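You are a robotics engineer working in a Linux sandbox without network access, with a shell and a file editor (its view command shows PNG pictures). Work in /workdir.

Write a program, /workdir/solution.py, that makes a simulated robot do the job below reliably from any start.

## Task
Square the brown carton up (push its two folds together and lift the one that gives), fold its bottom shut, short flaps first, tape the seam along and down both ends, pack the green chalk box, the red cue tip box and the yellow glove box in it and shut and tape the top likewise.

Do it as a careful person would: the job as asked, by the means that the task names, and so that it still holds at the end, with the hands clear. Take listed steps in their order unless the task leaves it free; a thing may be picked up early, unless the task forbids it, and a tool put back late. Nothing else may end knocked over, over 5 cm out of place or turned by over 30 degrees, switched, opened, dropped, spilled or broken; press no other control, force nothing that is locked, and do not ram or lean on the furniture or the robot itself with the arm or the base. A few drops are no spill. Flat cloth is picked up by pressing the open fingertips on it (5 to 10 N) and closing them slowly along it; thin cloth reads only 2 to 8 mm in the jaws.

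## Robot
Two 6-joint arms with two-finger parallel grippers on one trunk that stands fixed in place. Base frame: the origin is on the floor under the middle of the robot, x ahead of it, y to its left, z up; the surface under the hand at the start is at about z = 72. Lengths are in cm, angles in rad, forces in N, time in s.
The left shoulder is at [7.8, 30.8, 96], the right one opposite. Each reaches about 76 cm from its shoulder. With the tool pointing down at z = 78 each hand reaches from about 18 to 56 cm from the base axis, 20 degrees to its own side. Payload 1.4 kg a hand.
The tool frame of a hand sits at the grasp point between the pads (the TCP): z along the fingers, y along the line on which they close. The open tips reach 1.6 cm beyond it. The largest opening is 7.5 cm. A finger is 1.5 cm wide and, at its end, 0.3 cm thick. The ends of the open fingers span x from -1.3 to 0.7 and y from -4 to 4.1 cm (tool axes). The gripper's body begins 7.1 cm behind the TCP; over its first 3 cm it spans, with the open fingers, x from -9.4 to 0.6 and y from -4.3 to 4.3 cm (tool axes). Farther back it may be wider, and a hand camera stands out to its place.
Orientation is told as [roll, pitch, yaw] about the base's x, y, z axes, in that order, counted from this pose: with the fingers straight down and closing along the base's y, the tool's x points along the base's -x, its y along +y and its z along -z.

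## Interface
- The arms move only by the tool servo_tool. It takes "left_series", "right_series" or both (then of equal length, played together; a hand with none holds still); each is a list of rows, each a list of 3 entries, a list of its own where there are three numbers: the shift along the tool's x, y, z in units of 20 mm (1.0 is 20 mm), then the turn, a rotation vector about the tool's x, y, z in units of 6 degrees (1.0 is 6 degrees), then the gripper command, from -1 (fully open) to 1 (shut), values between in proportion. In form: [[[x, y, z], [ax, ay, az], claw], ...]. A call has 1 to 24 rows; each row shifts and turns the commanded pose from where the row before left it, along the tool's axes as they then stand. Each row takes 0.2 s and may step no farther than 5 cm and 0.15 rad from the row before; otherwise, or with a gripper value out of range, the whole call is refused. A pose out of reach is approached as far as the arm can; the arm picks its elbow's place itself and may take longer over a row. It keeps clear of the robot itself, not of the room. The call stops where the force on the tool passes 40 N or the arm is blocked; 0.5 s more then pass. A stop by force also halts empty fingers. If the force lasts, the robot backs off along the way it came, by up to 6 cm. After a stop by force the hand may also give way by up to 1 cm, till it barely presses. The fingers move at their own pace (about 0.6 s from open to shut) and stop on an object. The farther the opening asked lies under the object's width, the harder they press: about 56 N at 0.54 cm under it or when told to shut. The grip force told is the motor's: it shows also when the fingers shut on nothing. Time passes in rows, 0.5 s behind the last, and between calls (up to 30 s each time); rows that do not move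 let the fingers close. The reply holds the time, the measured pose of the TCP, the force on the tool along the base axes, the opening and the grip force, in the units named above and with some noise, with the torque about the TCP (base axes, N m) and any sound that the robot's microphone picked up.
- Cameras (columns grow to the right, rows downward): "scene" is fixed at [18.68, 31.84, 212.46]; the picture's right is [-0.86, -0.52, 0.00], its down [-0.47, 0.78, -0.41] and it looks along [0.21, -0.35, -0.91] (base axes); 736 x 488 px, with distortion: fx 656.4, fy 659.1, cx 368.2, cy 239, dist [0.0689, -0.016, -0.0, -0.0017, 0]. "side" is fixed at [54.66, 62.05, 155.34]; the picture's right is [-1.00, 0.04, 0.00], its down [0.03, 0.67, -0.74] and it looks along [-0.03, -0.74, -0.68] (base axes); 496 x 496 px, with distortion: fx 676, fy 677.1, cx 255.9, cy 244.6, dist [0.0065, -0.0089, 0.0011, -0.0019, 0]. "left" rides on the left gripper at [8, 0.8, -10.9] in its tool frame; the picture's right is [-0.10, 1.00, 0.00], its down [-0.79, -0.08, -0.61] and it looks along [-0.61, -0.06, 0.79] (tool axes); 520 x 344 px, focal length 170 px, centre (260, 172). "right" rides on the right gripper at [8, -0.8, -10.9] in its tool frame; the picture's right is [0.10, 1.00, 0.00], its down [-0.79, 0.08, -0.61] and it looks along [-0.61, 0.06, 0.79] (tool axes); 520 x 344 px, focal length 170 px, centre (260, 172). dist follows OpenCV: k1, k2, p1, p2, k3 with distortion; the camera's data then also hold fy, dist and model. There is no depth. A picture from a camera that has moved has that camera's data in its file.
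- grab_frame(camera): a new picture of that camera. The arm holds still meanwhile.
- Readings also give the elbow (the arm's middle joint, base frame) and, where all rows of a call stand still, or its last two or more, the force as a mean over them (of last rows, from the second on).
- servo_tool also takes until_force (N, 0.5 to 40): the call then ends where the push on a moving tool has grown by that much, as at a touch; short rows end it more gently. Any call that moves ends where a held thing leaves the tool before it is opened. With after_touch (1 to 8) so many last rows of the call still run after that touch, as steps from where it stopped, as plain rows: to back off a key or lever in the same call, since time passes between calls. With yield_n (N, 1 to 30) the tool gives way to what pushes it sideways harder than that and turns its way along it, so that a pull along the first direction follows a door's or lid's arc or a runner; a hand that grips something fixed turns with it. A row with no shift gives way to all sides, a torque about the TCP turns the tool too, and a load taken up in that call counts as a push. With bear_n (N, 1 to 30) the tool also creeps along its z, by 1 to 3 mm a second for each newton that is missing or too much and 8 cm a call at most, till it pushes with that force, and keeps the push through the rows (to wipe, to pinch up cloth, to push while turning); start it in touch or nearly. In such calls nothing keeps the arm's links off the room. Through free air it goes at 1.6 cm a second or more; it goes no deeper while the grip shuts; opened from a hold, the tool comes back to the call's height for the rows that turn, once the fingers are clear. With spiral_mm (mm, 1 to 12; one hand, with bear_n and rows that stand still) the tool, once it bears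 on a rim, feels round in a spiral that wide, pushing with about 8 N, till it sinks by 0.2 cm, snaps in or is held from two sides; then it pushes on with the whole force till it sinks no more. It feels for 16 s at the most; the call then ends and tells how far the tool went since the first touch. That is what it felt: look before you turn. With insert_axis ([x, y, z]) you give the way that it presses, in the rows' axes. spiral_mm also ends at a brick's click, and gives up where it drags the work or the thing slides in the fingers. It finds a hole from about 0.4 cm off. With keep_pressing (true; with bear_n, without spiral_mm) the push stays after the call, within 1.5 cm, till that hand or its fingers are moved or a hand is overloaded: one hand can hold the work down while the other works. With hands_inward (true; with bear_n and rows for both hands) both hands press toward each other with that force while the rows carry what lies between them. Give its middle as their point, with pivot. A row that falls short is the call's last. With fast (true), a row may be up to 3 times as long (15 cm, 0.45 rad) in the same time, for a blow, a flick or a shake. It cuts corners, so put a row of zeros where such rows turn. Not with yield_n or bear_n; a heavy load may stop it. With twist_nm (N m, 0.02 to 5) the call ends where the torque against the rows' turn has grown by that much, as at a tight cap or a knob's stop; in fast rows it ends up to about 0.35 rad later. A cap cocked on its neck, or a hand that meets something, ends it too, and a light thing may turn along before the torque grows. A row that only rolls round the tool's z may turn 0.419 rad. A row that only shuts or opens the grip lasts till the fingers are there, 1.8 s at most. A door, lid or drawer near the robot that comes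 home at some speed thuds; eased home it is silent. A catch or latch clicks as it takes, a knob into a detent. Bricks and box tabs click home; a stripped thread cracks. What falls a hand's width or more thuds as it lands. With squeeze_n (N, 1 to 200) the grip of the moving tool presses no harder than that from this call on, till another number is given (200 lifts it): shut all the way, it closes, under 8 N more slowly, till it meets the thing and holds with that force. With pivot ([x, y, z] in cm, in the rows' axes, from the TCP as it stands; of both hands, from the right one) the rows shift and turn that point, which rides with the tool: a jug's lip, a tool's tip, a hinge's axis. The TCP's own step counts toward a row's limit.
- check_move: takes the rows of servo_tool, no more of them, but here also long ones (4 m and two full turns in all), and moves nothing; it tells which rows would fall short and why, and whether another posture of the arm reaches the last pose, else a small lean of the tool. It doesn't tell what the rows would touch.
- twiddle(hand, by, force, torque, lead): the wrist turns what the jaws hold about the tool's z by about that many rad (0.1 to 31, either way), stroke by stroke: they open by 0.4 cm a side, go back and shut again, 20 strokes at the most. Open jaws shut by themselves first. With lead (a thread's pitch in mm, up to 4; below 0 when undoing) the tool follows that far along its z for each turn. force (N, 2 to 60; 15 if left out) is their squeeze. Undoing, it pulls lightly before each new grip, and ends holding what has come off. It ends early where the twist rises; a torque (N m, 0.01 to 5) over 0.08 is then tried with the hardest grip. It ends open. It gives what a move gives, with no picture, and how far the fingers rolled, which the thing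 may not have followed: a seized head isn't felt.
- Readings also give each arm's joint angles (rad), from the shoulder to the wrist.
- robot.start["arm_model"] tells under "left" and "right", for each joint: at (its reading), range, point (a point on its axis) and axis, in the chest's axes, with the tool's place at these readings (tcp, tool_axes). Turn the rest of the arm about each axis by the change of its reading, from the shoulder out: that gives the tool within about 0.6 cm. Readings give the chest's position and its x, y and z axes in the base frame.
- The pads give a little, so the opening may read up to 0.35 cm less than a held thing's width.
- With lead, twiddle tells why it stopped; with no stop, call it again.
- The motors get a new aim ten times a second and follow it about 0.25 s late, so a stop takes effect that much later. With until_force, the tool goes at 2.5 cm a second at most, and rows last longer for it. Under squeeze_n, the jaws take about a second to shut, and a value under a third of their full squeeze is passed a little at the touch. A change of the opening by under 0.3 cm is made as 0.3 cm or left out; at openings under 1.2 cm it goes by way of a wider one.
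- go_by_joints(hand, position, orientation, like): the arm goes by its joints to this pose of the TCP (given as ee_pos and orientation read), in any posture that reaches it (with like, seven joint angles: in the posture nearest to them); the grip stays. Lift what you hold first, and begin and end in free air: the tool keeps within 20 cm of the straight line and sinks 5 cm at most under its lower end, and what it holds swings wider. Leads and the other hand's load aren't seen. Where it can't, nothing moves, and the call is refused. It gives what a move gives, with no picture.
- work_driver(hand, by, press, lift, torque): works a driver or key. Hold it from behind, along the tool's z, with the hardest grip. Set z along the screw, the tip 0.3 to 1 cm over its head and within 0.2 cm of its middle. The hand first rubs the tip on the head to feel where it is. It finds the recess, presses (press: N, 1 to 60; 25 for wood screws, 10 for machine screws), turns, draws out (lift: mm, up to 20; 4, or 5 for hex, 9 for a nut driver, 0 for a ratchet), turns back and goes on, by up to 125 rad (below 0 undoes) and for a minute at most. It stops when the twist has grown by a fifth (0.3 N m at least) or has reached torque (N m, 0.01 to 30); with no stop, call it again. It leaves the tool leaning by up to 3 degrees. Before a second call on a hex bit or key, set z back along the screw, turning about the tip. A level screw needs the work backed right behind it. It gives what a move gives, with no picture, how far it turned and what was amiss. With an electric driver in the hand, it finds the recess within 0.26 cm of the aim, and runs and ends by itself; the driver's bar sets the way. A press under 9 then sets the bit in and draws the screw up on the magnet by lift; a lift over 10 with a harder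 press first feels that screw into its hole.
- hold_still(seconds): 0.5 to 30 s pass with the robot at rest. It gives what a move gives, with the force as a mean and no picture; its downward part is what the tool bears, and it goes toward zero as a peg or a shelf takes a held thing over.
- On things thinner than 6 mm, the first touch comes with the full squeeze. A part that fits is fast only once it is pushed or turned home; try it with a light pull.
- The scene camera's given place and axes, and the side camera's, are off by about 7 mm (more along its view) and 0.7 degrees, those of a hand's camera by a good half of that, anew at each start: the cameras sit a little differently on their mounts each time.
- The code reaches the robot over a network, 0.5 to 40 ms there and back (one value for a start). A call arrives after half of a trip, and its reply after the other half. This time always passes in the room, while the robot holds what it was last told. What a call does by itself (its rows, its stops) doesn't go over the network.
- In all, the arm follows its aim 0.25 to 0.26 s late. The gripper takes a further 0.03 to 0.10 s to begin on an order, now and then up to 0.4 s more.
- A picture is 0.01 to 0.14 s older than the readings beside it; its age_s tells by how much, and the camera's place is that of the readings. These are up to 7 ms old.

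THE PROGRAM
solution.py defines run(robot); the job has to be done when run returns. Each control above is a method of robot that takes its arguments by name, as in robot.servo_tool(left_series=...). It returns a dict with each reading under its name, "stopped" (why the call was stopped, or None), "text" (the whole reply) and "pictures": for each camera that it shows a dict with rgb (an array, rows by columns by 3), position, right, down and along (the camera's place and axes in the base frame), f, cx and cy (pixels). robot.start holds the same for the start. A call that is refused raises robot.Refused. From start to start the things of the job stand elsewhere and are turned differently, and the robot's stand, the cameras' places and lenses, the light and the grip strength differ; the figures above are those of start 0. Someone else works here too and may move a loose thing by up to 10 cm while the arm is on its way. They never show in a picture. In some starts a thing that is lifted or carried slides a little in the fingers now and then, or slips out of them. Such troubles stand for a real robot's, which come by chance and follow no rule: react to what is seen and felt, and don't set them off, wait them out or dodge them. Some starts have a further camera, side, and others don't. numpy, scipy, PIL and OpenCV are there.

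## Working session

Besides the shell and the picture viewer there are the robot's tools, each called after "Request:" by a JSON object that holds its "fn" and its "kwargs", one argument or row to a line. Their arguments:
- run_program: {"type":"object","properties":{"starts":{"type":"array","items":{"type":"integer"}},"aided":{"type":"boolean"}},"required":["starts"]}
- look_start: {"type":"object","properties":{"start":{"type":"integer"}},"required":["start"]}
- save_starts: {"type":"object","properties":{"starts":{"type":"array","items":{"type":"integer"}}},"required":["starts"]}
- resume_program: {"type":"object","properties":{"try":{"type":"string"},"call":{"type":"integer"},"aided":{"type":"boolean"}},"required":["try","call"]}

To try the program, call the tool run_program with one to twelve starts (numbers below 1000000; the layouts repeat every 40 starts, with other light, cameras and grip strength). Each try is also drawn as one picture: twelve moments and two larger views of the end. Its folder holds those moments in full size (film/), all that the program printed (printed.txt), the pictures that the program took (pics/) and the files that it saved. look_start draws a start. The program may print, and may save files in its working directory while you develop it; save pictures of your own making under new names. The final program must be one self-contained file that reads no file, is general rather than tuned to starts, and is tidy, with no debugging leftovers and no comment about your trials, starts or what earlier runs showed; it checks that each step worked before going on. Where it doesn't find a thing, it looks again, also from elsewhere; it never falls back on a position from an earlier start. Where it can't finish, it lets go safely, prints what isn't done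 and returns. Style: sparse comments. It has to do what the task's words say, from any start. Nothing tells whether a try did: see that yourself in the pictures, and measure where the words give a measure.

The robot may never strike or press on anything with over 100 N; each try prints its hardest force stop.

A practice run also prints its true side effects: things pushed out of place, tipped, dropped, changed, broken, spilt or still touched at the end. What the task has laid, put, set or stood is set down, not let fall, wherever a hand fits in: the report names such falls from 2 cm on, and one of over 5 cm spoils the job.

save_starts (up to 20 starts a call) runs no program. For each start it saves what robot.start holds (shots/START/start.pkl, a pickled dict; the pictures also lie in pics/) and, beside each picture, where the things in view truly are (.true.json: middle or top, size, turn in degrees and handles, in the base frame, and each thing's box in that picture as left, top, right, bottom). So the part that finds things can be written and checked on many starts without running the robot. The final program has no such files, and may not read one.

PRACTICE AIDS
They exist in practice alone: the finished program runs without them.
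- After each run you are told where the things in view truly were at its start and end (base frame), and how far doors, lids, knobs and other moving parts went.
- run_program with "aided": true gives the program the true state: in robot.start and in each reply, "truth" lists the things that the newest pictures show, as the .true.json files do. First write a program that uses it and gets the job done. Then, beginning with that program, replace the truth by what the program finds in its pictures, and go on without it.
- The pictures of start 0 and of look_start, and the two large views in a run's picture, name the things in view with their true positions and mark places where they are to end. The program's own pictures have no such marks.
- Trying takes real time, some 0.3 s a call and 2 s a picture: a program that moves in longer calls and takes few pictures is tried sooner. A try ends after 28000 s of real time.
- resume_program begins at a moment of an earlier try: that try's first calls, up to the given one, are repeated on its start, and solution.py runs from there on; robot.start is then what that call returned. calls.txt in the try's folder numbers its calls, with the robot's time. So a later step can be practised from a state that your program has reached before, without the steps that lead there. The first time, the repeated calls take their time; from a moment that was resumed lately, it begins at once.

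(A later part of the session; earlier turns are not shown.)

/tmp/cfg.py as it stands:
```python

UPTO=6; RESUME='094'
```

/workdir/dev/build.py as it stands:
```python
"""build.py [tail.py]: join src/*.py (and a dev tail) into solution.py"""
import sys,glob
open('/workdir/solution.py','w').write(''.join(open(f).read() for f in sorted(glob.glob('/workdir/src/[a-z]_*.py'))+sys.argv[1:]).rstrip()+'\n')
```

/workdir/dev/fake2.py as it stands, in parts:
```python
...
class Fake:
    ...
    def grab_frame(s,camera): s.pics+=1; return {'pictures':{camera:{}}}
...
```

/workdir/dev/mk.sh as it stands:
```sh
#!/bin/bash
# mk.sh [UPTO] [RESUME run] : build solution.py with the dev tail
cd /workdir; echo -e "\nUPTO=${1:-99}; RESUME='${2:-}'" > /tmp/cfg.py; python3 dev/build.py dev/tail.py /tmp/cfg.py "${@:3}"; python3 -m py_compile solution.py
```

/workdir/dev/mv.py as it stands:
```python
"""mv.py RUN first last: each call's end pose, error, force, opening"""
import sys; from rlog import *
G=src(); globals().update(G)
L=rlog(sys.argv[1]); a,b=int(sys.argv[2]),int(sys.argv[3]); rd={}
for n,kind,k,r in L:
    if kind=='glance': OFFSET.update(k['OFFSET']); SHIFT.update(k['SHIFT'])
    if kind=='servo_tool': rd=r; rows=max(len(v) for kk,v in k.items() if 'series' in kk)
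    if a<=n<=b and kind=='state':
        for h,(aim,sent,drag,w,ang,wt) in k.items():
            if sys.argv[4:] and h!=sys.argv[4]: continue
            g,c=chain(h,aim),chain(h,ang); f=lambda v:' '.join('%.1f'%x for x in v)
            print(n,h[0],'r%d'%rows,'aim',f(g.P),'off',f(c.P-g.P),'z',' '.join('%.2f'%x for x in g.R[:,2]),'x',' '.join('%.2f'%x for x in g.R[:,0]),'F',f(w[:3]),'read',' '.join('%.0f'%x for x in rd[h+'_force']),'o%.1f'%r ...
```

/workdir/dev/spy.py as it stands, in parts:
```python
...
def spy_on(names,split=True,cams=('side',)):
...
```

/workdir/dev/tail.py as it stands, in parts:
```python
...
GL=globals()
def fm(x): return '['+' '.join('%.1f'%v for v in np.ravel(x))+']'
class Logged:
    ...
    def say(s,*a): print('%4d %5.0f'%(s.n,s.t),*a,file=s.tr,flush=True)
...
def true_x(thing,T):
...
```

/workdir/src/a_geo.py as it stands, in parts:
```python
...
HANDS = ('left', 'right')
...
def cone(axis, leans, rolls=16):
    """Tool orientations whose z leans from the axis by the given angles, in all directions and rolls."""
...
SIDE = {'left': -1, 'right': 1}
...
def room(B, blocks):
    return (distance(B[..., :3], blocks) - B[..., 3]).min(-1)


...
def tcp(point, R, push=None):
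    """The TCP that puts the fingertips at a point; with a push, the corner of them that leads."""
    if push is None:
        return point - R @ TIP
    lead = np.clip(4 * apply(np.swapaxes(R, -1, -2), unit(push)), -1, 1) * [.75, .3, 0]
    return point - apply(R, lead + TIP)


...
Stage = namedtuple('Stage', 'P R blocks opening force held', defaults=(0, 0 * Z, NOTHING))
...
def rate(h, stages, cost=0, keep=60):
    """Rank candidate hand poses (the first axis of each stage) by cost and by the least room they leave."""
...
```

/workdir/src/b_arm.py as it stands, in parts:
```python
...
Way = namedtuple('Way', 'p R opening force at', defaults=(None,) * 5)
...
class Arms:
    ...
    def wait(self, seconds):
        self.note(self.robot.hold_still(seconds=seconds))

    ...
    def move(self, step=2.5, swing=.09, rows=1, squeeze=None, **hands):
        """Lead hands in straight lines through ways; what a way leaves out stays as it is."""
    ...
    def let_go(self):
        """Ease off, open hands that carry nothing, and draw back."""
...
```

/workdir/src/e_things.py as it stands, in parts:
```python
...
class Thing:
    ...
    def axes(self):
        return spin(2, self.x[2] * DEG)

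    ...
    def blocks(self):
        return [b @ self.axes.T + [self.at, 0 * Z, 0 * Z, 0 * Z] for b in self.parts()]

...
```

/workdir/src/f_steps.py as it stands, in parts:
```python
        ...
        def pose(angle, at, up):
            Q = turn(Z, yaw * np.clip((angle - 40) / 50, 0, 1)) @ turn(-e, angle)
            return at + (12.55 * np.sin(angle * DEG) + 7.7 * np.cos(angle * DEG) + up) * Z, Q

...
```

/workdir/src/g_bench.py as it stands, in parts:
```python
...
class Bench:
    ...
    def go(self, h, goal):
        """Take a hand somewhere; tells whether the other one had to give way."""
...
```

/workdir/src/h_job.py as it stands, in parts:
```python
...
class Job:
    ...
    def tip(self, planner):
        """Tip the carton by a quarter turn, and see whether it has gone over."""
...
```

Request:
{"fn": "resume_program", "kwargs": {
  "try": "094_start46",
  "call": 304,
  "aided": true
}}

```text
start 46: the program ran to its end; ended at 882 s after 143 calls; force stops 0; side effects: none; picture: runs/095_start46/film.png
truly, at the start (base frame, cm): brown carton middle [38.7, -17.7, 72.2], turned -162.0 degrees; green chalk box middle [47.8, 13.8, 73.4], turned 133.0 degrees; brown carton inside top [37.3, -13.5, 79.8], turned -162.0 degrees; red cue tip box middle [56.5, 6.7, 73.5], turned -156.0 degrees; yellow glove box middle [60.5, -6.3, 73.7], turned -53.0 degrees; brown carton left wall middle [42.0, -16.6, 72.8], turned to 2.0 degrees (shut 90.0, open 0.0); brown carton back wall middle [24.4, -22.3, 73.1], turned to 178.0 degrees (shut 90.0, open 0.0); brown carton front top flap middle [41.4, -26.1, 72.2], turned to 0.0 degrees (shut 90.0, open 0.0); brown carton left top flap middle [44.7, -24.7, 72.8], turned to 0.0 degrees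 (shut 90.0, open 0.0); brown carton back top flap middle [27.2, -30.8, 73.1], turned to 0.0 degrees (shut 90.0, open 0.0); brown carton front bottom flap middle [35.9, -9.2, 72.2], turned to 0.0 degrees (shut 90.0, open 0.0); brown carton left bottom flap middle [39.4, -8.5, 72.8], turned to 0.0 degrees (shut 90.0, open 0.0); brown carton back bottom flap middle [21.7, -13.9, 73.1], turned to 0.0 degrees (shut 90.0, open 0.0); red tape gun middle [15.9, -45.0, 74.9], turned -41.0 degrees; carton leaflet middle [62.0, -42.8, 85.3], turned -130.0 degrees
truly, at the end (base frame, cm): brown carton middle [33.0, 4.1, 84.6], turned 163.0 degrees; green chalk box middle [47.8, 13.8, 73.4], turned 133.0 degrees; brown carton inside top [30.9, -3.2, 89.1], turned 163.0 degrees; red cue tip box middle [56.5, 6.7, 73.5], turned -156.0 degrees; yellow glove box middle [66.6, -1.4, 73.7], turned -53.0 degrees; brown carton back bottom flap middle [29.1, -6.7, 89.7], turned to 90.2 degrees (shut 90.0, open 0.0); brown carton right bottom flap middle [23.4, -1.2, 89.3], turned to 90.3 degrees (shut 90.0, open 0.0); brown carton back wall middle [28.0, -10.4, 84.6], turned to 92.6 degrees (shut 90.0, open 0.0); brown carton front bottom flap middle [32.0, 0.5, 89.7], turned to 90.3 degrees (shut 90.0, open 0.0); brown carton left bottom flap middle [37.7, -5.1, 89.2], turned to 92.1 degrees (shut 90.0, open 0.0); brown carton right wall middle [19.8, 0.0, 84.6], turned to 87.4 degrees (shut 90.0, open 0.0); brown carton front top flap middle [33.0, 4.1, 75.8], turned to 1.0 degrees (shut 90.0, open 0.0); brown carton right top flap middle [19.8, 0.1, 76.2], turned to 0.3 degrees (shut 90.0, open 0.0); brown carton left wall middle [41.3, -6.3, 84.6], turned to 87.4 degrees (shut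 90.0, open 0.0); brown carton back top flap middle [28.1, -10.3, 75.8], turned to 1.0 degrees (shut 90.0, open 0.0); brown carton left top flap middle [41.3, -6.3, 76.2], turned to -0.0 degrees (shut 90.0, open 0.0)
truly, parts that move: brown carton left wall turns from 90 (shut) to 0 (open) degrees: 2 at the start, 2 to 135 on the way, 87.4 at the end; brown carton back wall turns from 90 (shut) to 0 (open) degrees: 178 at the start, 45 to 178 on the way, 92.6 at the end; brown carton front top flap turns from 90 (shut) to 0 (open) degrees: 0 at the start, -0.4 to 3.1 on the way, 1 at the end; brown carton left top flap turns from 90 (shut) to 0 (open) degrees: 0 at the start, 0 to 0 on the way, -0 at the end; brown carton back top flap turns from 90 (shut) to 0 (open) degrees: 0 at the start, -2.3 to 1.9 on the way, 1 at the end; brown carton front bottom flap turns from 90 (shut) to 0 (open) degrees: 0 at the start, -0.3 to 90.4 on the way, 90.3 at the end; brown carton left bottom flap turns from 90 (shut) to 0 (open) degrees: 0 at the start, -0.1 to 156.7 on the way, 92.1 at the end; brown carton back bottom flap turns from 90 (shut) to 0 (open) degrees: 0 at the start, 0 to 90.3 on the way, 90.2 at the end
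STOPPED turning it over : it does not get there t878
```

```bash
cd /workdir && cut -c1-170 runs/095_start46/trace.txt | head -40; dev/py dev/mv.py 095_start46 312 320 | cut -c1-200
```

```text
 304   631 STEP 5 turning it over
 304   631  plan rolling left right room3.0 cpu1.7
 309   643   see carton off0.4 [42.9 -8.7 145.5 -2.6 92.0 92.0 90.0 90.0] err [-0.1 0.0 0.5 -0.8 0.7 -0.8 -0.4 -0.3] z12.6 tilt90 f0.91/2.4 cpu0.4
 309   643  ACT rolling
 317   659  done rolling
 322   666   see carton off2.5 [38.5 -5.2 148.7] err [-2.2 1.7 2.8] z12.6 tilt90 f0.67/3.0 f0.67/3.0 cpu1.3
 322   666   hyp Toppled [38.5 -5.2 148.8] f0.67/3.0 s934
 322   666   hyp Standing [40.7 -6.8 147.9 -1.0 92.0 92.0 90.0 90.0] f0.90/3.0 s1292
 327   671   see carton off0.1 [40.7 -6.7 148.0 -2.2 92.0 92.0 90.0 89.9] err [-0.0 0.3 -1.0 0.9 1.3 -0.6 -0.4 -0.3] z12.6 tilt90 f0.93/3.0 cpu0.4
 327   671  plan rolling left right room3.0 cpu1.6
 332   682   see carton off0.3 [40.7 -7.0 148.2 -2.5 92.0 92.0 90.0 89.9] err [-0.0 -0.0 -0.8 0.6 1.3 -0.6 -0.4 -0.3] z12.6 tilt90 f0.91/2.4 cpu0.4
 332   682  ACT rolling
 340   698  done rolling
 345   706   see carton off2.8 [35.3 -4.4 153.8] err [-2.5 1.4 4.1] z12.6 tilt90 f0.67/3.0 f0.67/3.0 cpu1.3
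 345   706   hyp Toppled [35.3 -4.3 153.8] f0.67/3.0 s1007
 345   706   hyp Standing [37.7 -5.6 151.9 -1.9 92.0 92.1 90.0 89.9] f0.91/3.0 s1362
 350   712   see carton off0.2 [37.8 -5.4 151.6 -2.0 92.0 92.1 90.0 89.9] err [-0.0 0.3 -0.4 0.3 1.5 -0.2 -0.3 -0.3] z12.6 tilt90 f0.94/3.0 cpu0.4
 350   712  plan rolling left right room3.0 cpu1.7
 356   726   see carton off0.4 [37.7 -5.7 151.8 -3.2 92.0 92.1 90.0 89.9] err [-0.1 0.0 -0.2 -0.8 1.5 -0.2 -0.3 -0.3] z12.6 tilt90 f0.91/2.6 cpu0.5
 356   726  ACT rolling
 364   741  done rolling
 369   751   see carton off3.9 [34.5 -3.3 153.8] err [-2.5 1.7 2.5] z12.6 tilt90 f0.68/3.0 f0.68/3.0 cpu1.3
 369   751   hyp Toppled [34.5 -3.3 153.8] f0.68/3.0 s1004
 369   751   hyp Standing [36.9 -4.8 153.3 -2.3 92.1 92.1 90.0 89.9] f0.91/3.0 s1329
 374   757   see carton off0.1 [37.0 -4.7 153.3 -2.2 92.1 92.1 90.0 89.9] err [-0.0 0.3 -0.7 0.6 1.7 -0.2 -0.3 -0.3] z12.6 tilt90 f0.95/3.0 cpu0.4
 374   757  plan rolling left right room3.0 cpu1.6
 380   770   see carton off0.4 [36.9 -5.0 153.1 -3.7 92.1 92.1 90.0 89.9] err [-0.1 0.0 -0.9 -1.0 1.7 -0.2 -0.3 -0.3] z12.6 tilt90 f0.90/2.6 cpu0.5
 380   770  ACT rolling
 388   786  done rolling
 393   796   see carton off1.6 [31.3 -1.4 155.0] err [-2.5 1.5 1.7] z12.6 tilt90 f0.70/2.9 cpu0.4
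 393   796   hyp Toppled [31.3 -1.4 154.9] f0.70/2.9 s1117
 393   796   hyp Standing [33.6 -2.7 156.0 -1.5 92.1 92.1 90.0 89.9] f0.93/3.0 s1468
 398   801   see carton off0.1 [33.6 -2.6 156.2 -0.6 92.1 92.1 90.0 89.8] err [-0.2 0.4 0.2 2.2 1.7 -0.1 -0.3 -0.4] z12.6 tilt90 f0.95/3.0 cpu0.4
 398   801  plan rolling left right room2.7 cpu1.7
 403   810   see carton off0.3 [33.6 -2.9 156.3 -2.3 92.1 92.1 90.0 89.8] err [-0.2 0.1 0.3 0.4 1.7 -0.1 -0.3 -0.4] z12.6 tilt90 f0.92/2.2 cpu0.4
 403   810  ACT rolling
 411   826  done rolling
 416   830   see carton off3.2 [29.6 -1.2 156.8] err [-2.6 1.5 1.9] z12.6 tilt90 f0.68/3.0 f0.68/3.0 cpu1.2
 416   830   hyp Toppled [29.6 -1.2 156.8] f0.68/3.0 s1019
 416   830   hyp Standing [32.1 -2.4 157.2 -1.2 92.1 92.1 90.0 89.8] f0.92/3.0 s1355
312 l r10 aim 41.4 4.0 88.9 off -0.6 -0.1 -0.2 z -0.29 -0.86 -0.43 x -0.15 0.48 -0.86 F -4.0 -5.7 0.0 read 11 3 -2 o0.0
312 r r10 aim 30.7 -11.8 89.7 off 0.5 -0.2 -0.2 z 0.14 0.84 -0.53 x -0.97 0.22 0.09 F 4.0 5.7 0.0 read 2 -7 -5 o0.0
313 l r10 aim 39.4 5.4 94.2 off -2.1 -1.2 0.5 z -0.29 -0.86 -0.43 x -0.15 0.48 -0.86 F -4.0 -5.7 0.0 read 6 -1 -0 o0.0
313 r r10 aim 28.7 -10.4 95.0 off 1.4 0.4 1.0 z 0.14 0.84 -0.53 x -0.97 0.22 0.09 F 4.0 5.7 0.0 read 0 -1 -4 o0.0
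314 l r5 aim 39.4 5.4 94.2 off -2.2 -1.2 0.5 z -0.29 -0.86 -0.43 x -0.15 0.48 -0.86 F -4.0 -5.7 0.0 read 6 -1 -1 o0.0
314 r r5 aim 28.7 -10.4 95.0 off 1.3 0.4 1.0 z 0.14 0.84 -0.53 x -0.97 0.22 0.09 F 4.0 5.7 0.0 read 0 -1 -4 o0.0
315 l r11 aim 43.9 2.2 90.9 off -2.3 -1.7 0.5 z -0.29 -0.86 -0.43 x -0.15 0.48 -0.86 F -4.0 -5.7 0.0 read -11 2 -1 o0.0
315 r r11 aim 33.2 -13.5 91.7 off 1.2 0.6 0.8 z 0.14 0.84 -0.53 x -0.97 0.22 0.09 F 4.0 5.7 0.0 read -6 4 -1 o0.0
316 l r5 aim 43.9 2.2 88.9 off -2.5 -2.2 2.0 z -0.29 -0.86 -0.43 x -0.15 0.48 -0.86 F -4.0 -5.7 0.0 read -1 1 6 o0.0
316 r r5 aim 33.2 -13.5 89.7 off 1.2 0.6 1.2 z 0.14 0.84 -0.53 x -0.97 0.22 0.09 F 4.0 5.7 0.0 read 1 0 4 o0.0
317 l r5 aim 45.6 4.7 88.9 off -0.2 -0.1 0.3 z -0.29 -0.86 -0.43 x -0.15 0.48 -0.86 F 0.0 0.0 0.0 read -11 -1 0 o0.0
317 r r5 aim 31.5 -16.0 89.7 off 0.1 0.3 0.4 z 0.14 0.84 -0.53 x -0.97 0.22 0.09 F 0.0 0.0 0.0 read 6 0 -3 o0.0
318 l r21 aim 31.5 21.6 99.2 off -0.1 0.1 -0.2 z 0.14 -0.86 -0.50 x -0.75 -0.42 0.51 F 0.0 0.0 0.0 read 5 3 -0 o7.5
319 r r8 aim 30.9 -20.6 100.2 off 0.0 0.1 0.0 z 0.25 0.66 -0.71 x -0.96 0.09 -0.26 F 0.0 0.0 0.0 read -0 2 -4 o7.5
```

View /workdir/runs/095_start46/film.png

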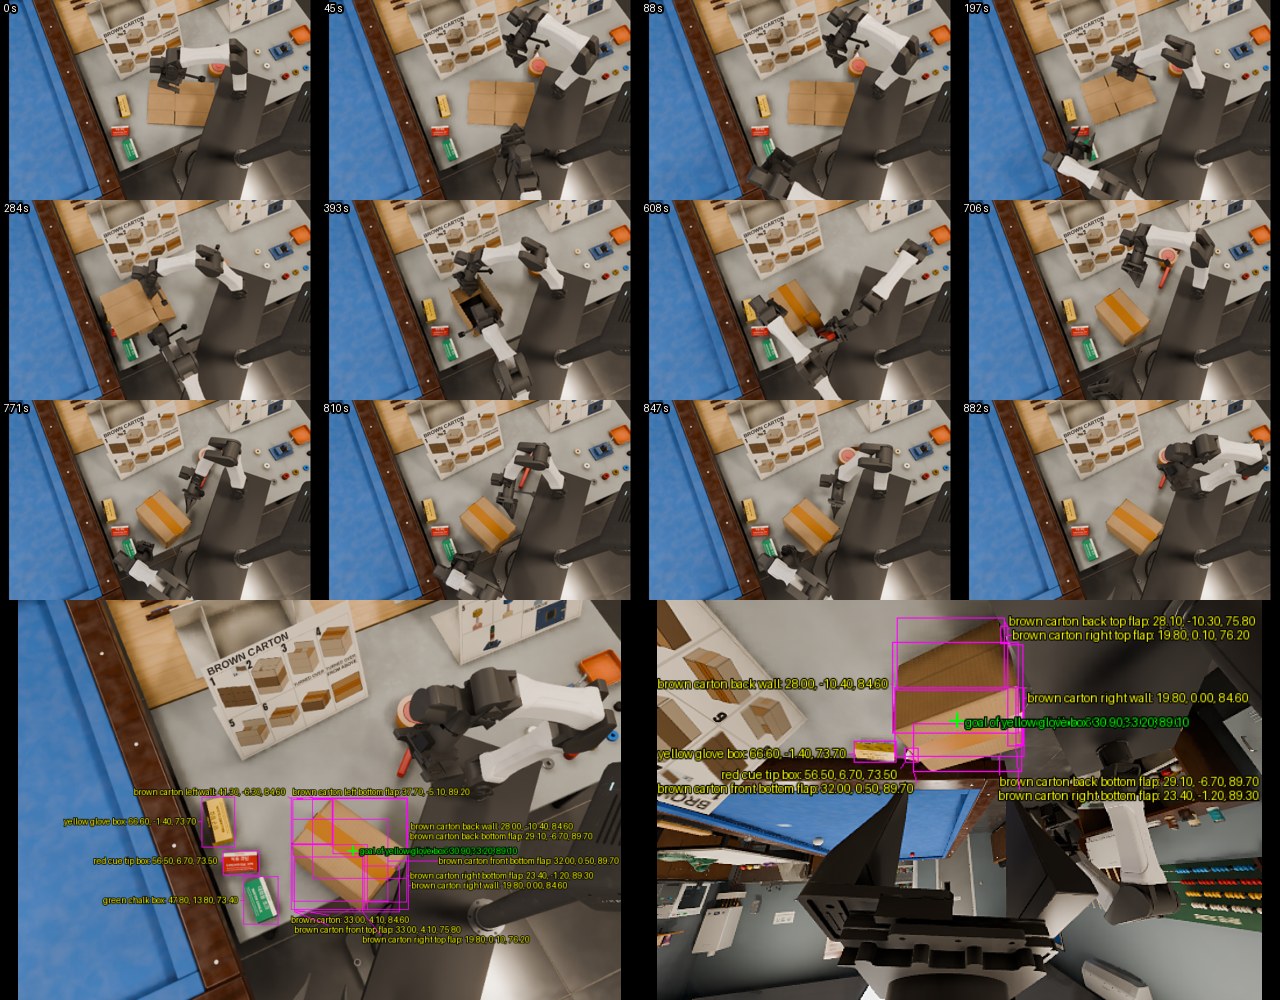

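```bash
cd /workdir && dev/py dev/mv.py 095_start46 309 312 | cut -c1-200; dev/py dev/mv.py 095_start46 333 336 | cut -c1-200; cat dev/spy.py dev/sp.sh; for s in 45 57; do a=$(grep "ACT turning" runs/094_start$s/trace.txt | awk '{print $1}'); dev/py dev/mv.py 094_start$s $((a+2)) $((a+5)) | cut -c1-200; done
```

```text
310 l r3 aim 43.3 3.2 83.4 off -0.4 0.3 -0.2 z -0.29 -0.86 -0.43 x -0.15 0.48 -0.86 F 0.0 0.0 0.0 read 10 1 -2 o0.0
310 r r3 aim 32.1 -13.4 84.2 off -0.1 -0.2 -0.1 z 0.14 0.84 -0.53 x -0.97 0.22 0.09 F 0.0 0.0 0.0 read -4 -0 2 o0.0
311 l r5 aim 43.1 2.8 83.4 off -0.5 -0.2 -0.1 z -0.29 -0.86 -0.43 x -0.15 0.48 -0.86 F -4.0 -5.7 0.0 read 10 6 -4 o0.0
311 r r5 aim 32.4 -13.0 84.2 off 0.3 -0.1 0.2 z 0.14 0.84 -0.53 x -0.97 0.22 0.09 F 4.0 5.7 0.0 read -8 -8 3 o0.0
312 l r10 aim 41.4 4.0 88.9 off -0.6 -0.1 -0.2 z -0.29 -0.86 -0.43 x -0.15 0.48 -0.86 F -4.0 -5.7 0.0 read 11 3 -2 o0.0
312 r r10 aim 30.7 -11.8 89.7 off 0.5 -0.2 -0.2 z 0.14 0.84 -0.53 x -0.97 0.22 0.09 F 4.0 5.7 0.0 read 2 -7 -5 o0.0
333 l r3 aim 40.5 5.0 83.4 off -0.2 0.0 -0.1 z -0.24 -0.87 -0.43 x -0.18 0.47 -0.86 F 0.0 0.0 0.0 read 8 1 -2 o0.0
333 r r3 aim 30.1 -12.2 84.2 off 0.1 0.0 0.1 z 0.10 0.84 -0.53 x -0.98 0.17 0.09 F 0.0 0.0 0.0 read -4 -2 2 o0.0
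334 l r5 aim 40.2 4.6 83.4 off -0.5 -0.1 -0.1 z -0.24 -0.87 -0.43 x -0.18 0.47 -0.86 F -3.7 -5.9 0.0 read 11 5 -2 o0.0
334 r r5 aim 30.4 -11.7 84.2 off 0.3 -0.1 0.1 z 0.10 0.84 -0.53 x -0.98 0.17 0.09 F 3.7 5.9 0.0 read -9 -8 2 o0.0
335 l r10 aim 38.5 5.7 88.9 off -0.6 -0.1 -0.2 z -0.24 -0.87 -0.43 x -0.18 0.47 -0.86 F -3.7 -5.9 0.0 read 9 3 -2 o0.0
335 r r10 aim 28.7 -10.7 89.7 off 0.4 -0.2 -0.1 z 0.10 0.84 -0.53 x -0.98 0.17 0.09 F 3.7 5.9 0.0 read 2 -6 -3 o0.0
336 l r10 aim 36.4 7.0 94.2 off -1.7 -1.2 0.7 z -0.24 -0.87 -0.43 x -0.18 0.47 -0.86 F -3.7 -5.9 0.0 read 5 1 -1 o0.0
336 r r10 aim 26.6 -9.4 95.0 off 1.4 0.6 1.0 z 0.10 0.84 -0.53 x -0.98 0.17 0.09 F 3.7 5.9 0.0 read 1 -1 -4 o0.0

# dev: picture and truth after each way of a move inside the acts
def spy_on(names,split=True,cams=('side',)):
    old=Arms.move; oldperf=Job.perform; state={'on':None}
    def perform(j,thing,planner):
        def p():
            plan=planner(); name=plan.act.__qualname__.split('.')[0]
            if name not in names: return plan
            def act(arms):
                state['on']=thing
                try: return plan.act(arms)
                finally: state['on']=None
            act.__qualname__=name
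            return plan._replace(act=act)
        return oldperf(j,thing,p)
    Job.perform=perform
    def snap(a,hands):
        L=GL['L']; th=state['on']
        for cam in cams:
            r=L.grab_frame(camera=cam); cv2.imwrite('spy%04d_%s.jpg'%(L.n,cam),r['pictures'][cam]['rgb'][...,::-1])
        try: x,more,_=true_x(th,L.T)
        except Exception as e: x,more=th.x,'?'
        s=''
        for h in HANDS:
            p,R=a.pose(h); g,G=a.goal(h); s+=' %s%s lag%s F%s w%.1f'%(h[0],fm((p+R@TIP-th.at)@th.axes),fm((p-g)@th.axes),np.int32(np.round(vec(*a.read[h+'_force'])@th.axes)),a.width(h))
        L.say('  spy',fm(np.r_[(x[:2]-th.x[:2])@th.axes[:2,:2],x[2]-th.x[2]]),np.int32(np.nan_to_num(x[3:],nan=-99)),more,s)
    def move(a,step=2.5,swing=.09,rows=1,squeeze=None,**hands):
        if state['on'] is None: return old(a,step,swing,rows,squeeze,**hands)
        hands={h:[w] if isinstance(w,Way) else w for h,w in hands.items()}; n=max(map(len,hands.values()))
        for i in range(0,n,split or n):
            try: old(a,step,swing,rows,squeeze,**{h:w[i:i+(split or n)] or [Way()] for h,w in hands.items()})
            finally: snap(a,hands)
    Arms.move=move
#!/bin/bash
# sp.sh RUN [from] [to]: spy trace
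cd /workdir; awk -v a=${2:-0} -v b=${3:-99999} '$1+0>=a && $1+0<=b' runs/$1/trace.txt | grep -v " done " | sed 's/  */ /g; s/ z12.[567] tilt90//; s/\[ /[/g; s/ cpu[0-9.]*//; s/ spy//; s/-0\.0/0/g; s/\b0\././g; s/; the commanded pose is now the measured one//' | cut -c1-200
445 l r5 aim 47.6 0.5 80.6 off -0.7 -0.1 -0.9 z -0.17 -0.89 -0.42 x 0.23 0.37 -0.90 F -4.8 -5.1 0.0 read 13 6 -3 o0.0
445 r r5 aim 35.5 -14.2 80.5 off 0.0 0.2 0.2 z 0.13 0.93 -0.34 x -0.13 -0.32 -0.94 F 4.8 5.1 0.0 read -10 -8 4 o0.0
446 l r15 aim 47.6 0.5 89.6 off -0.7 0.1 -1.4 z -0.17 -0.89 -0.42 x 0.23 0.37 -0.90 F -4.8 -5.1 0.0 read 4 5 -4 o0.0
446 r r15 aim 35.5 -14.2 89.5 off 0.2 0.3 -0.1 z 0.13 0.93 -0.34 x -0.13 -0.32 -0.94 F 4.8 5.1 0.0 read -3 -4 -5 o0.0
447 l r1 aim 47.6 0.5 89.6 off -0.8 0.1 -1.5 z -0.17 -0.89 -0.42 x 0.23 0.37 -0.90 F -4.1 -4.3 0.0 read 6 4 -4 o0.0
447 r r1 aim 35.5 -14.2 89.5 off 0.1 0.2 -0.1 z 0.13 0.93 -0.34 x -0.13 -0.32 -0.94 F 4.1 4.3 0.0 read -4 -3 -6 o0.0
448 l r8 aim 49.1 -0.9 93.4 off -0.4 -0.0 -0.1 z -0.17 -0.89 -0.42 x 0.23 0.37 -0.90 F -4.1 -4.3 0.0 read -8 6 -1 o0.0
448 r r8 aim 36.9 -15.6 93.3 off 0.2 0.1 -0.7 z 0.13 0.93 -0.34 x -0.13 -0.32 -0.94 F 4.1 4.3 0.0 read -3 -0 -5 o0.0
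330 l r5 aim 42.2 11.9 80.3 off -0.7 -0.3 0.0 z 0.20 -0.95 -0.24 x 0.03 0.25 -0.97 F -1.8 -6.8 0.0 read 2 6 3 o0.0
330 r r5 aim 37.8 -6.7 80.8 off 0.1 0.4 0.4 z 0.23 0.84 -0.50 x -0.11 -0.49 -0.87 F 1.8 6.8 0.0 read -4 -9 4 o0.0
331 l r15 aim 42.2 11.9 89.3 off -0.9 -0.2 -0.6 z 0.20 -0.95 -0.24 x 0.03 0.25 -0.97 F -1.8 -6.8 0.0 read 1 5 -6 o0.0
331 r r15 aim 37.8 -6.7 89.8 off 0.1 0.2 0.1 z 0.23 0.84 -0.50 x -0.11 -0.49 -0.87 F 1.8 6.8 0.0 read -2 -6 -6 o0.0
332 l r1 aim 42.2 11.9 89.3 off -1.0 -0.2 -0.7 z 0.20 -0.95 -0.24 x 0.03 0.25 -0.97 F -1.5 -5.8 0.0 read 2 4 -3 o0.0
332 r r1 aim 37.8 -6.7 89.8 off 0.0 0.2 0.0 z 0.23 0.84 -0.50 x -0.11 -0.49 -0.87 F 1.5 5.8 0.0 read 1 -6 -5 o0.0
333 l r8 aim 44.1 11.4 93.1 off -0.8 -0.3 -0.7 z 0.20 -0.95 -0.24 x 0.03 0.25 -0.97 F -1.5 -5.8 0.0 read 1 5 -6 o0.0
333 r r8 aim 39.7 -7.2 93.6 off 0.2 0.1 -0.2 z 0.23 0.84 -0.50 x -0.11 -0.49 -0.87 F 1.5 5.8 0.0 read -1 -2 -4 o0.0
```

```bash
cd /workdir && cat > /tmp/x.py <<'EOF'
SWING=((6,11.5,0,0),(6.3,12.5,0,0),(6.6,13.5,0,0),(7,15,0,0),(8,17,20,0),(9,19,40,0),(10.5,22.3,60,0),(10.5,22.3,90,0),(5,19,80,0),(5,17,90,0))
spy_on(['rolling'],cams=('scene',))
Job.turn_over=lambda j:j.tip(rolling)
EOF
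dev/mk.sh 6 094 dev/spy.py /tmp/x.py
```

```text
(no output)
```

Request:
{"fn": "resume_program", "kwargs": {
  "try": "094_start46",
  "call": 304,
  "aided": true
}}

```text
start 46: the program ran to its end; ended at 679 s after 39 calls; force stops 0; side effects: none; picture: runs/096_start46/film.png
truly, at the start (base frame, cm): brown carton middle [38.7, -17.7, 72.2], turned -162.0 degrees; green chalk box middle [47.8, 13.8, 73.4], turned 133.0 degrees; brown carton inside top [37.3, -13.5, 79.8], turned -162.0 degrees; red cue tip box middle [56.5, 6.7, 73.5], turned -156.0 degrees; yellow glove box middle [60.5, -6.3, 73.7], turned -53.0 degrees; brown carton left wall middle [42.0, -16.6, 72.8], turned to 2.0 degrees (shut 90.0, open 0.0); brown carton back wall middle [24.4, -22.3, 73.1], turned to 178.0 degrees (shut 90.0, open 0.0); brown carton front top flap middle [41.4, -26.1, 72.2], turned to 0.0 degrees (shut 90.0, open 0.0); brown carton left top flap middle [44.7, -24.7, 72.8], turned to 0.0 degrees (shut 90.0, open 0.0); brown carton back top flap middle [27.2, -30.8, 73.1], turned to 0.0 degrees (shut 90.0, open 0.0); brown carton front bottom flap middle [35.9, -9.2, 72.2], turned to 0.0 degrees (shut 90.0, open 0.0); brown carton left bottom flap middle [39.4, -8.5, 72.8], turned to 0.0 degrees (shut 90.0, open 0.0); brown carton back bottom flap middle [21.7, -13.9, 73.1], turned to 0.0 degrees (shut 90.0, open 0.0); red tape gun middle [15.9, -45.0, 74.9], turned -41.0 degrees; carton leaflet middle [62.0, -42.8, 85.3], turned -130.0 degrees
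truly, at the end (base frame, cm): brown carton middle [46.2, -1.2, 84.6], turned 149.0 degrees; green chalk box middle [47.8, 13.8, 73.4], turned 133.0 degrees; brown carton inside top [42.2, -7.7, 89.1], turned 149.0 degrees; red cue tip box middle [56.5, 6.7, 73.5], turned -156.0 degrees; yellow glove box middle [66.6, -1.4, 73.7], turned -53.0 degrees; brown carton back bottom flap middle [39.6, -10.7, 89.7], turned to 90.2 degrees (shut 90.0, open 0.0); brown carton back wall middle [37.7, -14.0, 84.6], turned to 92.6 degrees (shut 90.0, open 0.0); brown carton right bottom flap middle [35.5, -3.9, 89.3], turned to 90.9 degrees (shut 90.0, open 0.0); brown carton right wall middle [32.4, -1.8, 84.6], turned to 87.4 degrees (shut 90.0, open 0.0); brown carton left bottom flap middle [48.3, -11.3, 89.2], turned to 92.3 degrees (shut 90.0, open 0.0); brown carton front bottom flap middle [44.2, -4.4, 89.7], turned to 90.3 degrees (shut 90.0, open 0.0); brown carton right top flap middle [32.4, -1.8, 76.2], turned to -0.1 degrees (shut 90.0, open 0.0); brown carton left wall middle [51.5, -13.4, 84.6], turned to 87.4 degrees (shut 90.0, open 0.0); brown carton front top flap middle [46.1, -1.3, 75.8], turned to 1.5 degrees (shut 90.0, open 0.0); brown carton back top flap middle [37.7, -14.0, 75.8], turned to -0.1 degrees (shut 90.0, open 0.0); brown carton left top flap middle [51.5, -13.4, 76.2], turned to 0.0 degrees (shut 90.0, open 0.0)
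truly, parts that move: brown carton left wall turns from 90 (shut) to 0 (open) degrees: 2 at the start, 2 to 87.4 on the way, 87.4 at the end; brown carton back wall turns from 90 (shut) to 0 (open) degrees: 178 at the start, 92.6 to 178 on the way, 92.6 at the end; brown carton front top flap turns from 90 (shut) to 0 (open) degrees: 0 at the start, 0 to 1.9 on the way, 1.5 at the end; brown carton left top flap turns from 90 (shut) to 0 (open) degrees: 0 at the start, 0 to 0 on the way, 0 at the end; brown carton back top flap turns from 90 (shut) to 0 (open) degrees: 0 at the start, -0.1 to 0.5 on the way, -0.1 at the end; brown carton front bottom flap turns from 90 (shut) to 0 (open) degrees: 0 at the start, 0 to 90.4 on the way, 90.3 at the end; brown carton left bottom flap turns from 90 (shut) to 0 (open) degrees: 0 at the start, 0 to 92.8 on the way, 92.3 at the end; brown carton back bottom flap turns from 90 (shut) to 0 (open) degrees: 0 at the start, 0 to 90.3 on the way, 90.2 at the end
END t678
```

```bash
cd /workdir && dev/sp.sh 096_start46; ls runs/096_start46/spy* | head -20
```

```text
 304 631 STEP 5 turning it over
 304 631 plan rolling left right room3.0
 309 642 see carton off0.4 [43.0 -8.7 145.4 -2.3 92.0 92.0 90.0 90.0] err [0 .1 .4 -.5 .7 -.8 -.4 -.3] f0.97/2.2
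 309 642 ACT rolling
 311 644 [0 .0 -.4] [-1 91 92 90 90] l[6.4 -8.7 10.8] lag[.5 .0 .0] F[-7 -6 -2] w0.0 r[5.9 8.7 10.9] lag[-.1 .1 .0] F[3 5 1] w0.0
 313 646 [-.1 0 .6] [-2 91 92 90 90] l[6.3 -7.8 10.7] lag[.3 .3 0] F[-6 -12 -3] w0.0 r[5.7 7.9 11.1] lag[-.3 -.2 .2] F[5 12 2] w0.0
 315 647 [.2 0 .6] [-2 91 92 90 90] l[6.6 -7.8 11.7] lag[.4 .4 -.1] F[-7 -10 -2] w0.0 r[5.9 8.0 11.9] lag[-.3 -.2 .0] F[-2 7 -6] w0.0
 317 649 [.2 0 1.6] [-2 91 92 90 90] l[7.1 -7.7 12.7] lag[.5 .5 -.1] F[-7 -10 -3] w0.0 r[6.3 8.1 12.8] lag[-.2 -.1 0] F[-1 7 -6] w0.0
 319 650 [.3 .0 1.6] [-2 91 92 90 90] l[7.6 -7.7 13.9] lag[.6 .5 -.4] F[-5 -9 -2] w0.0 r[6.9 8.1 14.2] lag[-.1 0 -.1] F[0 7 -6] w0.0
 321 652 [.8 .1 .6] [-2 91 92 90 90] l[8.4 -7.8 16.2] lag[.4 .4 -.1] F[-8 -10 -1] w0.0 r[7.8 8.0 16.3] lag[-.2 -.1 0] F[-1 7 -6] w0.0
 323 654 [1.5 .5 3.6] [-3 91 92 90 90] l[10.0 -6.3 18.8] lag[1.0 1.9 .4] F[-8 -5 -1] w0.0 r[8.0 6.4 20.2] lag[-.9 -1.7 1.8] F[-1 1 -4] w0.0
 325 655 [1.5 .5 3.6] [-3 91 92 90 90] l[11.3 -6.1 22.4] lag[.8 2.1 .8] F[-6 -4 -1] w0.0 r[9.4 5.8 24.1] lag[-1.0 -2.2 2.4] F[-2 1 -6] w0.0
 327 657 [1.5 .5 3.6] [-3 91 92 90 90] l[11.4 -6.1 22.5] lag[.9 2.1 .8] F[-6 -3 0] w0.0 r[9.5 5.9 24.0] lag[-1.0 -2.1 2.3] F[-1 0 -5] w0.0
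 329 660 [1.5 .5 3.6] [-3 91 92 90 90] l[5.9 -5.4 19.1] lag[.9 2.7 .7] F[9 4 -1] w0.0 r[4.2 5.9 20.4] lag[-.8 -2.2 2.0] F[6 1 -1] w0.0
 331 661 [1.4 .5 3.6] [-2 91 92 90 90] l[5.8 -5.1 18.4] lag[.8 3.0 2.0] F[1 -1 7] w0.0 r[4.1 5.9 18.7] lag[-.9 -2.2 2.2] F[0 0 4] w0.0
 333 663 [1.4 1.6 2.6] [-2 91 92 90 90] z13.4 tilt96 l[5.0 -11.0 16.6] lag[.1 .2 .3] F[6 6 0] w0.0 r[4.1 9.6 18.4] lag[-.8 -1.5 2.0] F[-3 -3 5] w0.0
 338 673 see carton off3.6 [39.7 -5.8 148.0] err [-2.3 1.8 1.6] f0.66/2.9 f0.66/2.9
 338 673 hyp Toppled [39.7 -5.8 148.0] f0.66/2.9 s1002
 338 673 hyp Standing [42.0 -7.3 148.1 -1.5 92.0 92.0 90.0 90.0] f0.92/2.7 s1314
 343 678 see carton off0.1 [41.9 -7.4 147.9 -1.4 92.0 92.0 90.0 90.0] err [0 .2 -1.1 1.2 1.1 -.3 -.3 -.2] f0.94/3.0
 343 678 END
runs/096_start46/spy0311_scene.jpg
runs/096_start46/spy0313_scene.jpg
runs/096_start46/spy0315_scene.jpg
runs/096_start46/spy0317_scene.jpg
runs/096_start46/spy0319_scene.jpg
runs/096_start46/spy0321_scene.jpg
runs/096_start46/spy0323_scene.jpg
runs/096_start46/spy0325_scene.jpg
runs/096_start46/spy0327_scene.jpg
runs/096_start46/spy0329_scene.jpg
runs/096_start46/spy0331_scene.jpg
runs/096_start46/spy0333_scene.jpg
```

```bash
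cd /workdir; dev/py -c "
import cv2,numpy as np
ims=[cv2.resize(cv2.imread('runs/096_start46/spy%04d_scene.jpg'%n)[170:400,230:500],None,fx=1.8,fy=1.8) for n in (313,321)]
cv2.imwrite('v/a.jpg',np.hstack(ims))"
```

```text
(no output)
```

View /workdir/v/a.jpg

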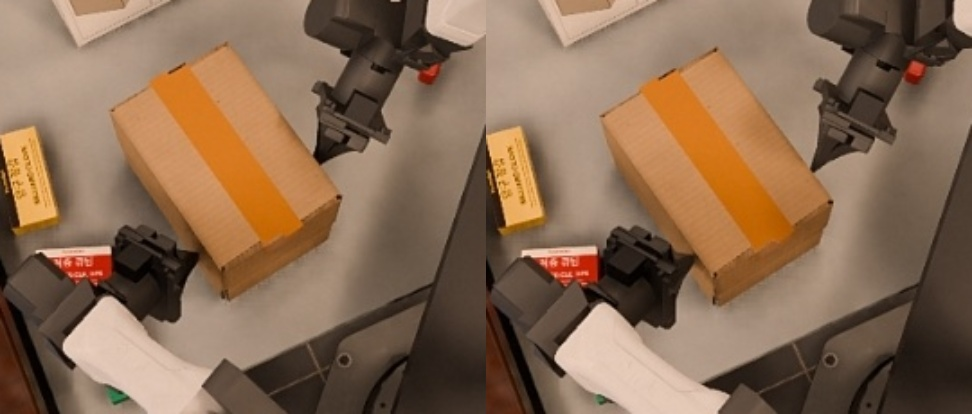

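```bash
cd /workdir && cat > /tmp/x.py <<'EOF'
def experiment(j):
    a,b=j.arms,j.bench; L=GL['L']; c=b.carton
    for xl,yl,forces in ((.32,.45,(10,14)),(.32,0,(7,12)),(-.32,0,(7,12)),(0,.5,(7,12)),(0,0,(7,12)),(.5,.15,(7,12))):
        L.grab_frame(camera='scene'); c.x[:3]=true_x(c,L.T)[0][:3]; u,v=c.axes[:,0],-c.axes[:,1]; pivot=c.at+6*u+11.5*Z; F={}
        for h in HANDS:
            out=-SIDE[h]*v; R=cone(-out,np.arange(0,50,5),48); cost=20*abs(R[...,0]@out-xl)+20*abs(abs(R[...,1]@out)-yl); P=tcp(pivot+7.8*out,R,-out)
            o=rate(h,[Stage(P+g*out+z*Z,R,b.blocks(c)+c.blocks(),0,-f*out) for g,z,f in((3,0,0),(1,0,12),(1,3,12))],cost,1); i=o.index[0]; F[h]=R[i],P[i],out
            L.say('exp',h,'room%.1f'%o.room[0],(out@R[i]).round(2).tolist())
        at=lambda z,f,g=0:{h:Way(P+z*Z+g*out,R,0,-f*out) for h,(R,P,out) in F.items()}
        try:
            for h in HANDS: b.go(h,at(0,0,3)[h])
            for f in forces:
                a.move(step=1,**at(0,0,.5)); a.move(rows=5,**at(0,f)); a.move(step=.6,**at(3,f)); a.wait(1); L.grab_frame(camera='scene')
                z=[L.T[k]['centre'][2]-84.6 for k in('brown carton','brown carton back wall')]
                L.say('   force',f,'lift',fm(z),'hands',fm([(a.pose(h)[0]-F[h][1])[2] for h in HANDS]))
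                a.move(step=.6,**at(0,f)); a.move(step=.7,**at(0,0,3))
        except Trouble as e: L.say('T',e); a.let_go()
Job.turn_over=experiment
EOF
dev/mk.sh 6 094 /tmp/x.py
```

```text
(no output)
```

Request:
{"fn": "resume_program", "kwargs": {
  "try": "094_start46",
  "call": 304,
  "aided": true
}}

```text
start 46: the program ran to its end; ended at 808 s after 107 calls; force stops 0; side effects: none; picture: runs/097_start46/film.png
truly, at the start (base frame, cm): brown carton middle [38.7, -17.7, 72.2], turned -162.0 degrees; green chalk box middle [47.8, 13.8, 73.4], turned 133.0 degrees; brown carton inside top [37.3, -13.5, 79.8], turned -162.0 degrees; red cue tip box middle [56.5, 6.7, 73.5], turned -156.0 degrees; yellow glove box middle [60.5, -6.3, 73.7], turned -53.0 degrees; brown carton left wall middle [42.0, -16.6, 72.8], turned to 2.0 degrees (shut 90.0, open 0.0); brown carton back wall middle [24.4, -22.3, 73.1], turned to 178.0 degrees (shut 90.0, open 0.0); brown carton front top flap middle [41.4, -26.1, 72.2], turned to 0.0 degrees (shut 90.0, open 0.0); brown carton left top flap middle [44.7, -24.7, 72.8], turned to 0.0 degrees (shut 90.0, open 0.0); brown carton back top flap middle [27.2, -30.8, 73.1], turned to 0.0 degrees (shut 90.0, open 0.0); brown carton front bottom flap middle [35.9, -9.2, 72.2], turned to 0.0 degrees (shut 90.0, open 0.0); brown carton left bottom flap middle [39.4, -8.5, 72.8], turned to 0.0 degrees (shut 90.0, open 0.0); brown carton back bottom flap middle [21.7, -13.9, 73.1], turned to 0.0 degrees (shut 90.0, open 0.0); red tape gun middle [15.9, -45.0, 74.9], turned -41.0 degrees; carton leaflet middle [62.0, -42.8, 85.3], turned -130.0 degrees
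truly, at the end (base frame, cm): brown carton middle [44.4, -1.5, 84.6], turned 168.0 degrees; green chalk box middle [47.8, 13.8, 73.4], turned 133.0 degrees; brown carton inside top [42.7, -8.9, 89.1], turned 168.0 degrees; red cue tip box middle [56.5, 6.7, 73.5], turned -156.0 degrees; yellow glove box middle [66.6, -1.4, 73.7], turned -53.0 degrees; brown carton back wall middle [40.5, -16.3, 84.6], turned to 92.6 degrees (shut 90.0, open 0.0); brown carton front top flap middle [44.4, -1.5, 75.8], turned to 0.8 degrees (shut 90.0, open 0.0); brown carton back top flap middle [40.5, -16.2, 75.8], turned to 1.2 degrees (shut 90.0, open 0.0); brown carton back bottom flap middle [41.3, -12.6, 89.7], turned to 90.1 degrees (shut 90.0, open 0.0); brown carton front bottom flap middle [43.6, -5.2, 89.7], turned to 90.2 degrees (shut 90.0, open 0.0); brown carton right wall middle [31.5, -6.5, 84.6], turned to 87.4 degrees (shut 90.0, open 0.0); brown carton right bottom flap middle [35.2, -7.4, 89.3], turned to 91.1 degrees (shut 90.0, open 0.0); brown carton right top flap middle [31.5, -6.4, 76.2], turned to -0.1 degrees (shut 90.0, open 0.0); brown carton left bottom flap middle [49.7, -10.3, 89.1], turned to 92.6 degrees (shut 90.0, open 0.0); brown carton left wall middle [53.3, -11.3, 84.6], turned to 87.4 degrees (shut 90.0, open 0.0); brown carton left top flap middle [53.3, -11.3, 76.2], turned to 0.0 degrees (shut 90.0, open 0.0)
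truly, parts that move: brown carton left wall turns from 90 (shut) to 0 (open) degrees: 2 at the start, 2 to 87.4 on the way, 87.4 at the end; brown carton back wall turns from 90 (shut) to 0 (open) degrees: 178 at the start, 92.6 to 178 on the way, 92.6 at the end; brown carton front top flap turns from 90 (shut) to 0 (open) degrees: 0 at the start, 0 to 1.9 on the way, 0.8 at the end; brown carton left top flap turns from 90 (shut) to 0 (open) degrees: 0 at the start, 0 to 0 on the way, 0 at the end; brown carton back top flap turns from 90 (shut) to 0 (open) degrees: 0 at the start, -1.2 to 2.2 on the way, 1.2 at the end; brown carton front bottom flap turns from 90 (shut) to 0 (open) degrees: 0 at the start, 0 to 90.4 on the way, 90.2 at the end; brown carton left bottom flap turns from 90 (shut) to 0 (open) degrees: 0 at the start, 0 to 92.8 on the way, 92.6 at the end; brown carton back bottom flap turns from 90 (shut) to 0 (open) degrees: 0 at the start, 0 to 90.3 on the way, 90.1 at the end
END t808
```

```bash
cd /workdir && dev/sp.sh 097_start46
```

```text
 304 631 STEP 5 turning it over
 305 631 exp left room2.9 [.32, .47, -.82]
 305 631 exp right room2.9 [.34, -.46, -.82]
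 313 649 force 10 lift [.0 .0] hands [3.1 2.7]
 320 659 force 14 lift [1.7 1.6] hands [3.2 2.5]
 323 663 exp left room2.1 [.37, .2, -.91]
 323 663 exp right room1.6 [.34, 0, -.94]
 330 676 force 7 lift [1.4 1.8] hands [2.9 2.8]
 337 686 force 12 lift [1.6 1.6] hands [2.9 2.6]
 340 690 exp left room0.4 [-.34, 0, -.94]
 340 690 exp right room0.8 [-.32, -.13, -.94]
 349 710 force 7 lift [2.0 1.5] hands [2.6 2.8]
 356 719 force 12 lift [1.7 1.5] hands [2.5 2.7]
 359 723 exp left room2.8 [0, .5, -.87]
 359 723 exp right room2.8 [.0, -.5, -.87]
 367 740 force 7 lift [.0 .0] hands [2.9 2.9]
 374 749 force 12 lift [.0 .0] hands [2.8 2.8]
 377 753 exp left room1.5 [.26, .0, -.97]
 377 753 exp right room0.5 [.0, 09, -1.0]
 384 766 force 7 lift [1.7 1.9] hands [2.8 2.8]
 391 776 force 12 lift [1.7 2.0] hands [2.9 2.8]
 394 780 exp left room2.8 [.48, .13, -.87]
 394 780 exp right room2.8 [.48, .13, -.87]
 402 795 force 7 lift [.0 .0] hands [2.9 3.0]
 409 804 force 12 lift [.0 .0] hands [2.6 3.1]
 411 808 END
```

```bash
cd /workdir && sed -i 's/for xl,yl,forces in .*:$/for xl,yl,al,zz,forces in ((.32,.47,6,11.5,(5,7,10,14)),(.32,.47,-2,8.7,(7,10)),(0,.5,6,11.5,(7,15,20)),(.5,.15,6,11.5,(7,15,20)),(0,.75,6,11.5,(7,15))):/; s/pivot=c.at+6\*u+11.5\*Z/pivot=c.at+al*u+zz*Z/; s/np.arange(0,50,5),48/np.arange(0,56,5),48/' /tmp/x.py && dev/mk.sh 6 094 /tmp/x.py && grep -n "al,zz" /tmp/x.py | cut -c1-80
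```

```text
3:    for xl,yl,al,zz,forces in ((.32,.47,6,11.5,(5,7,10,14)),(.32,.47,-2,8.7,(7
```

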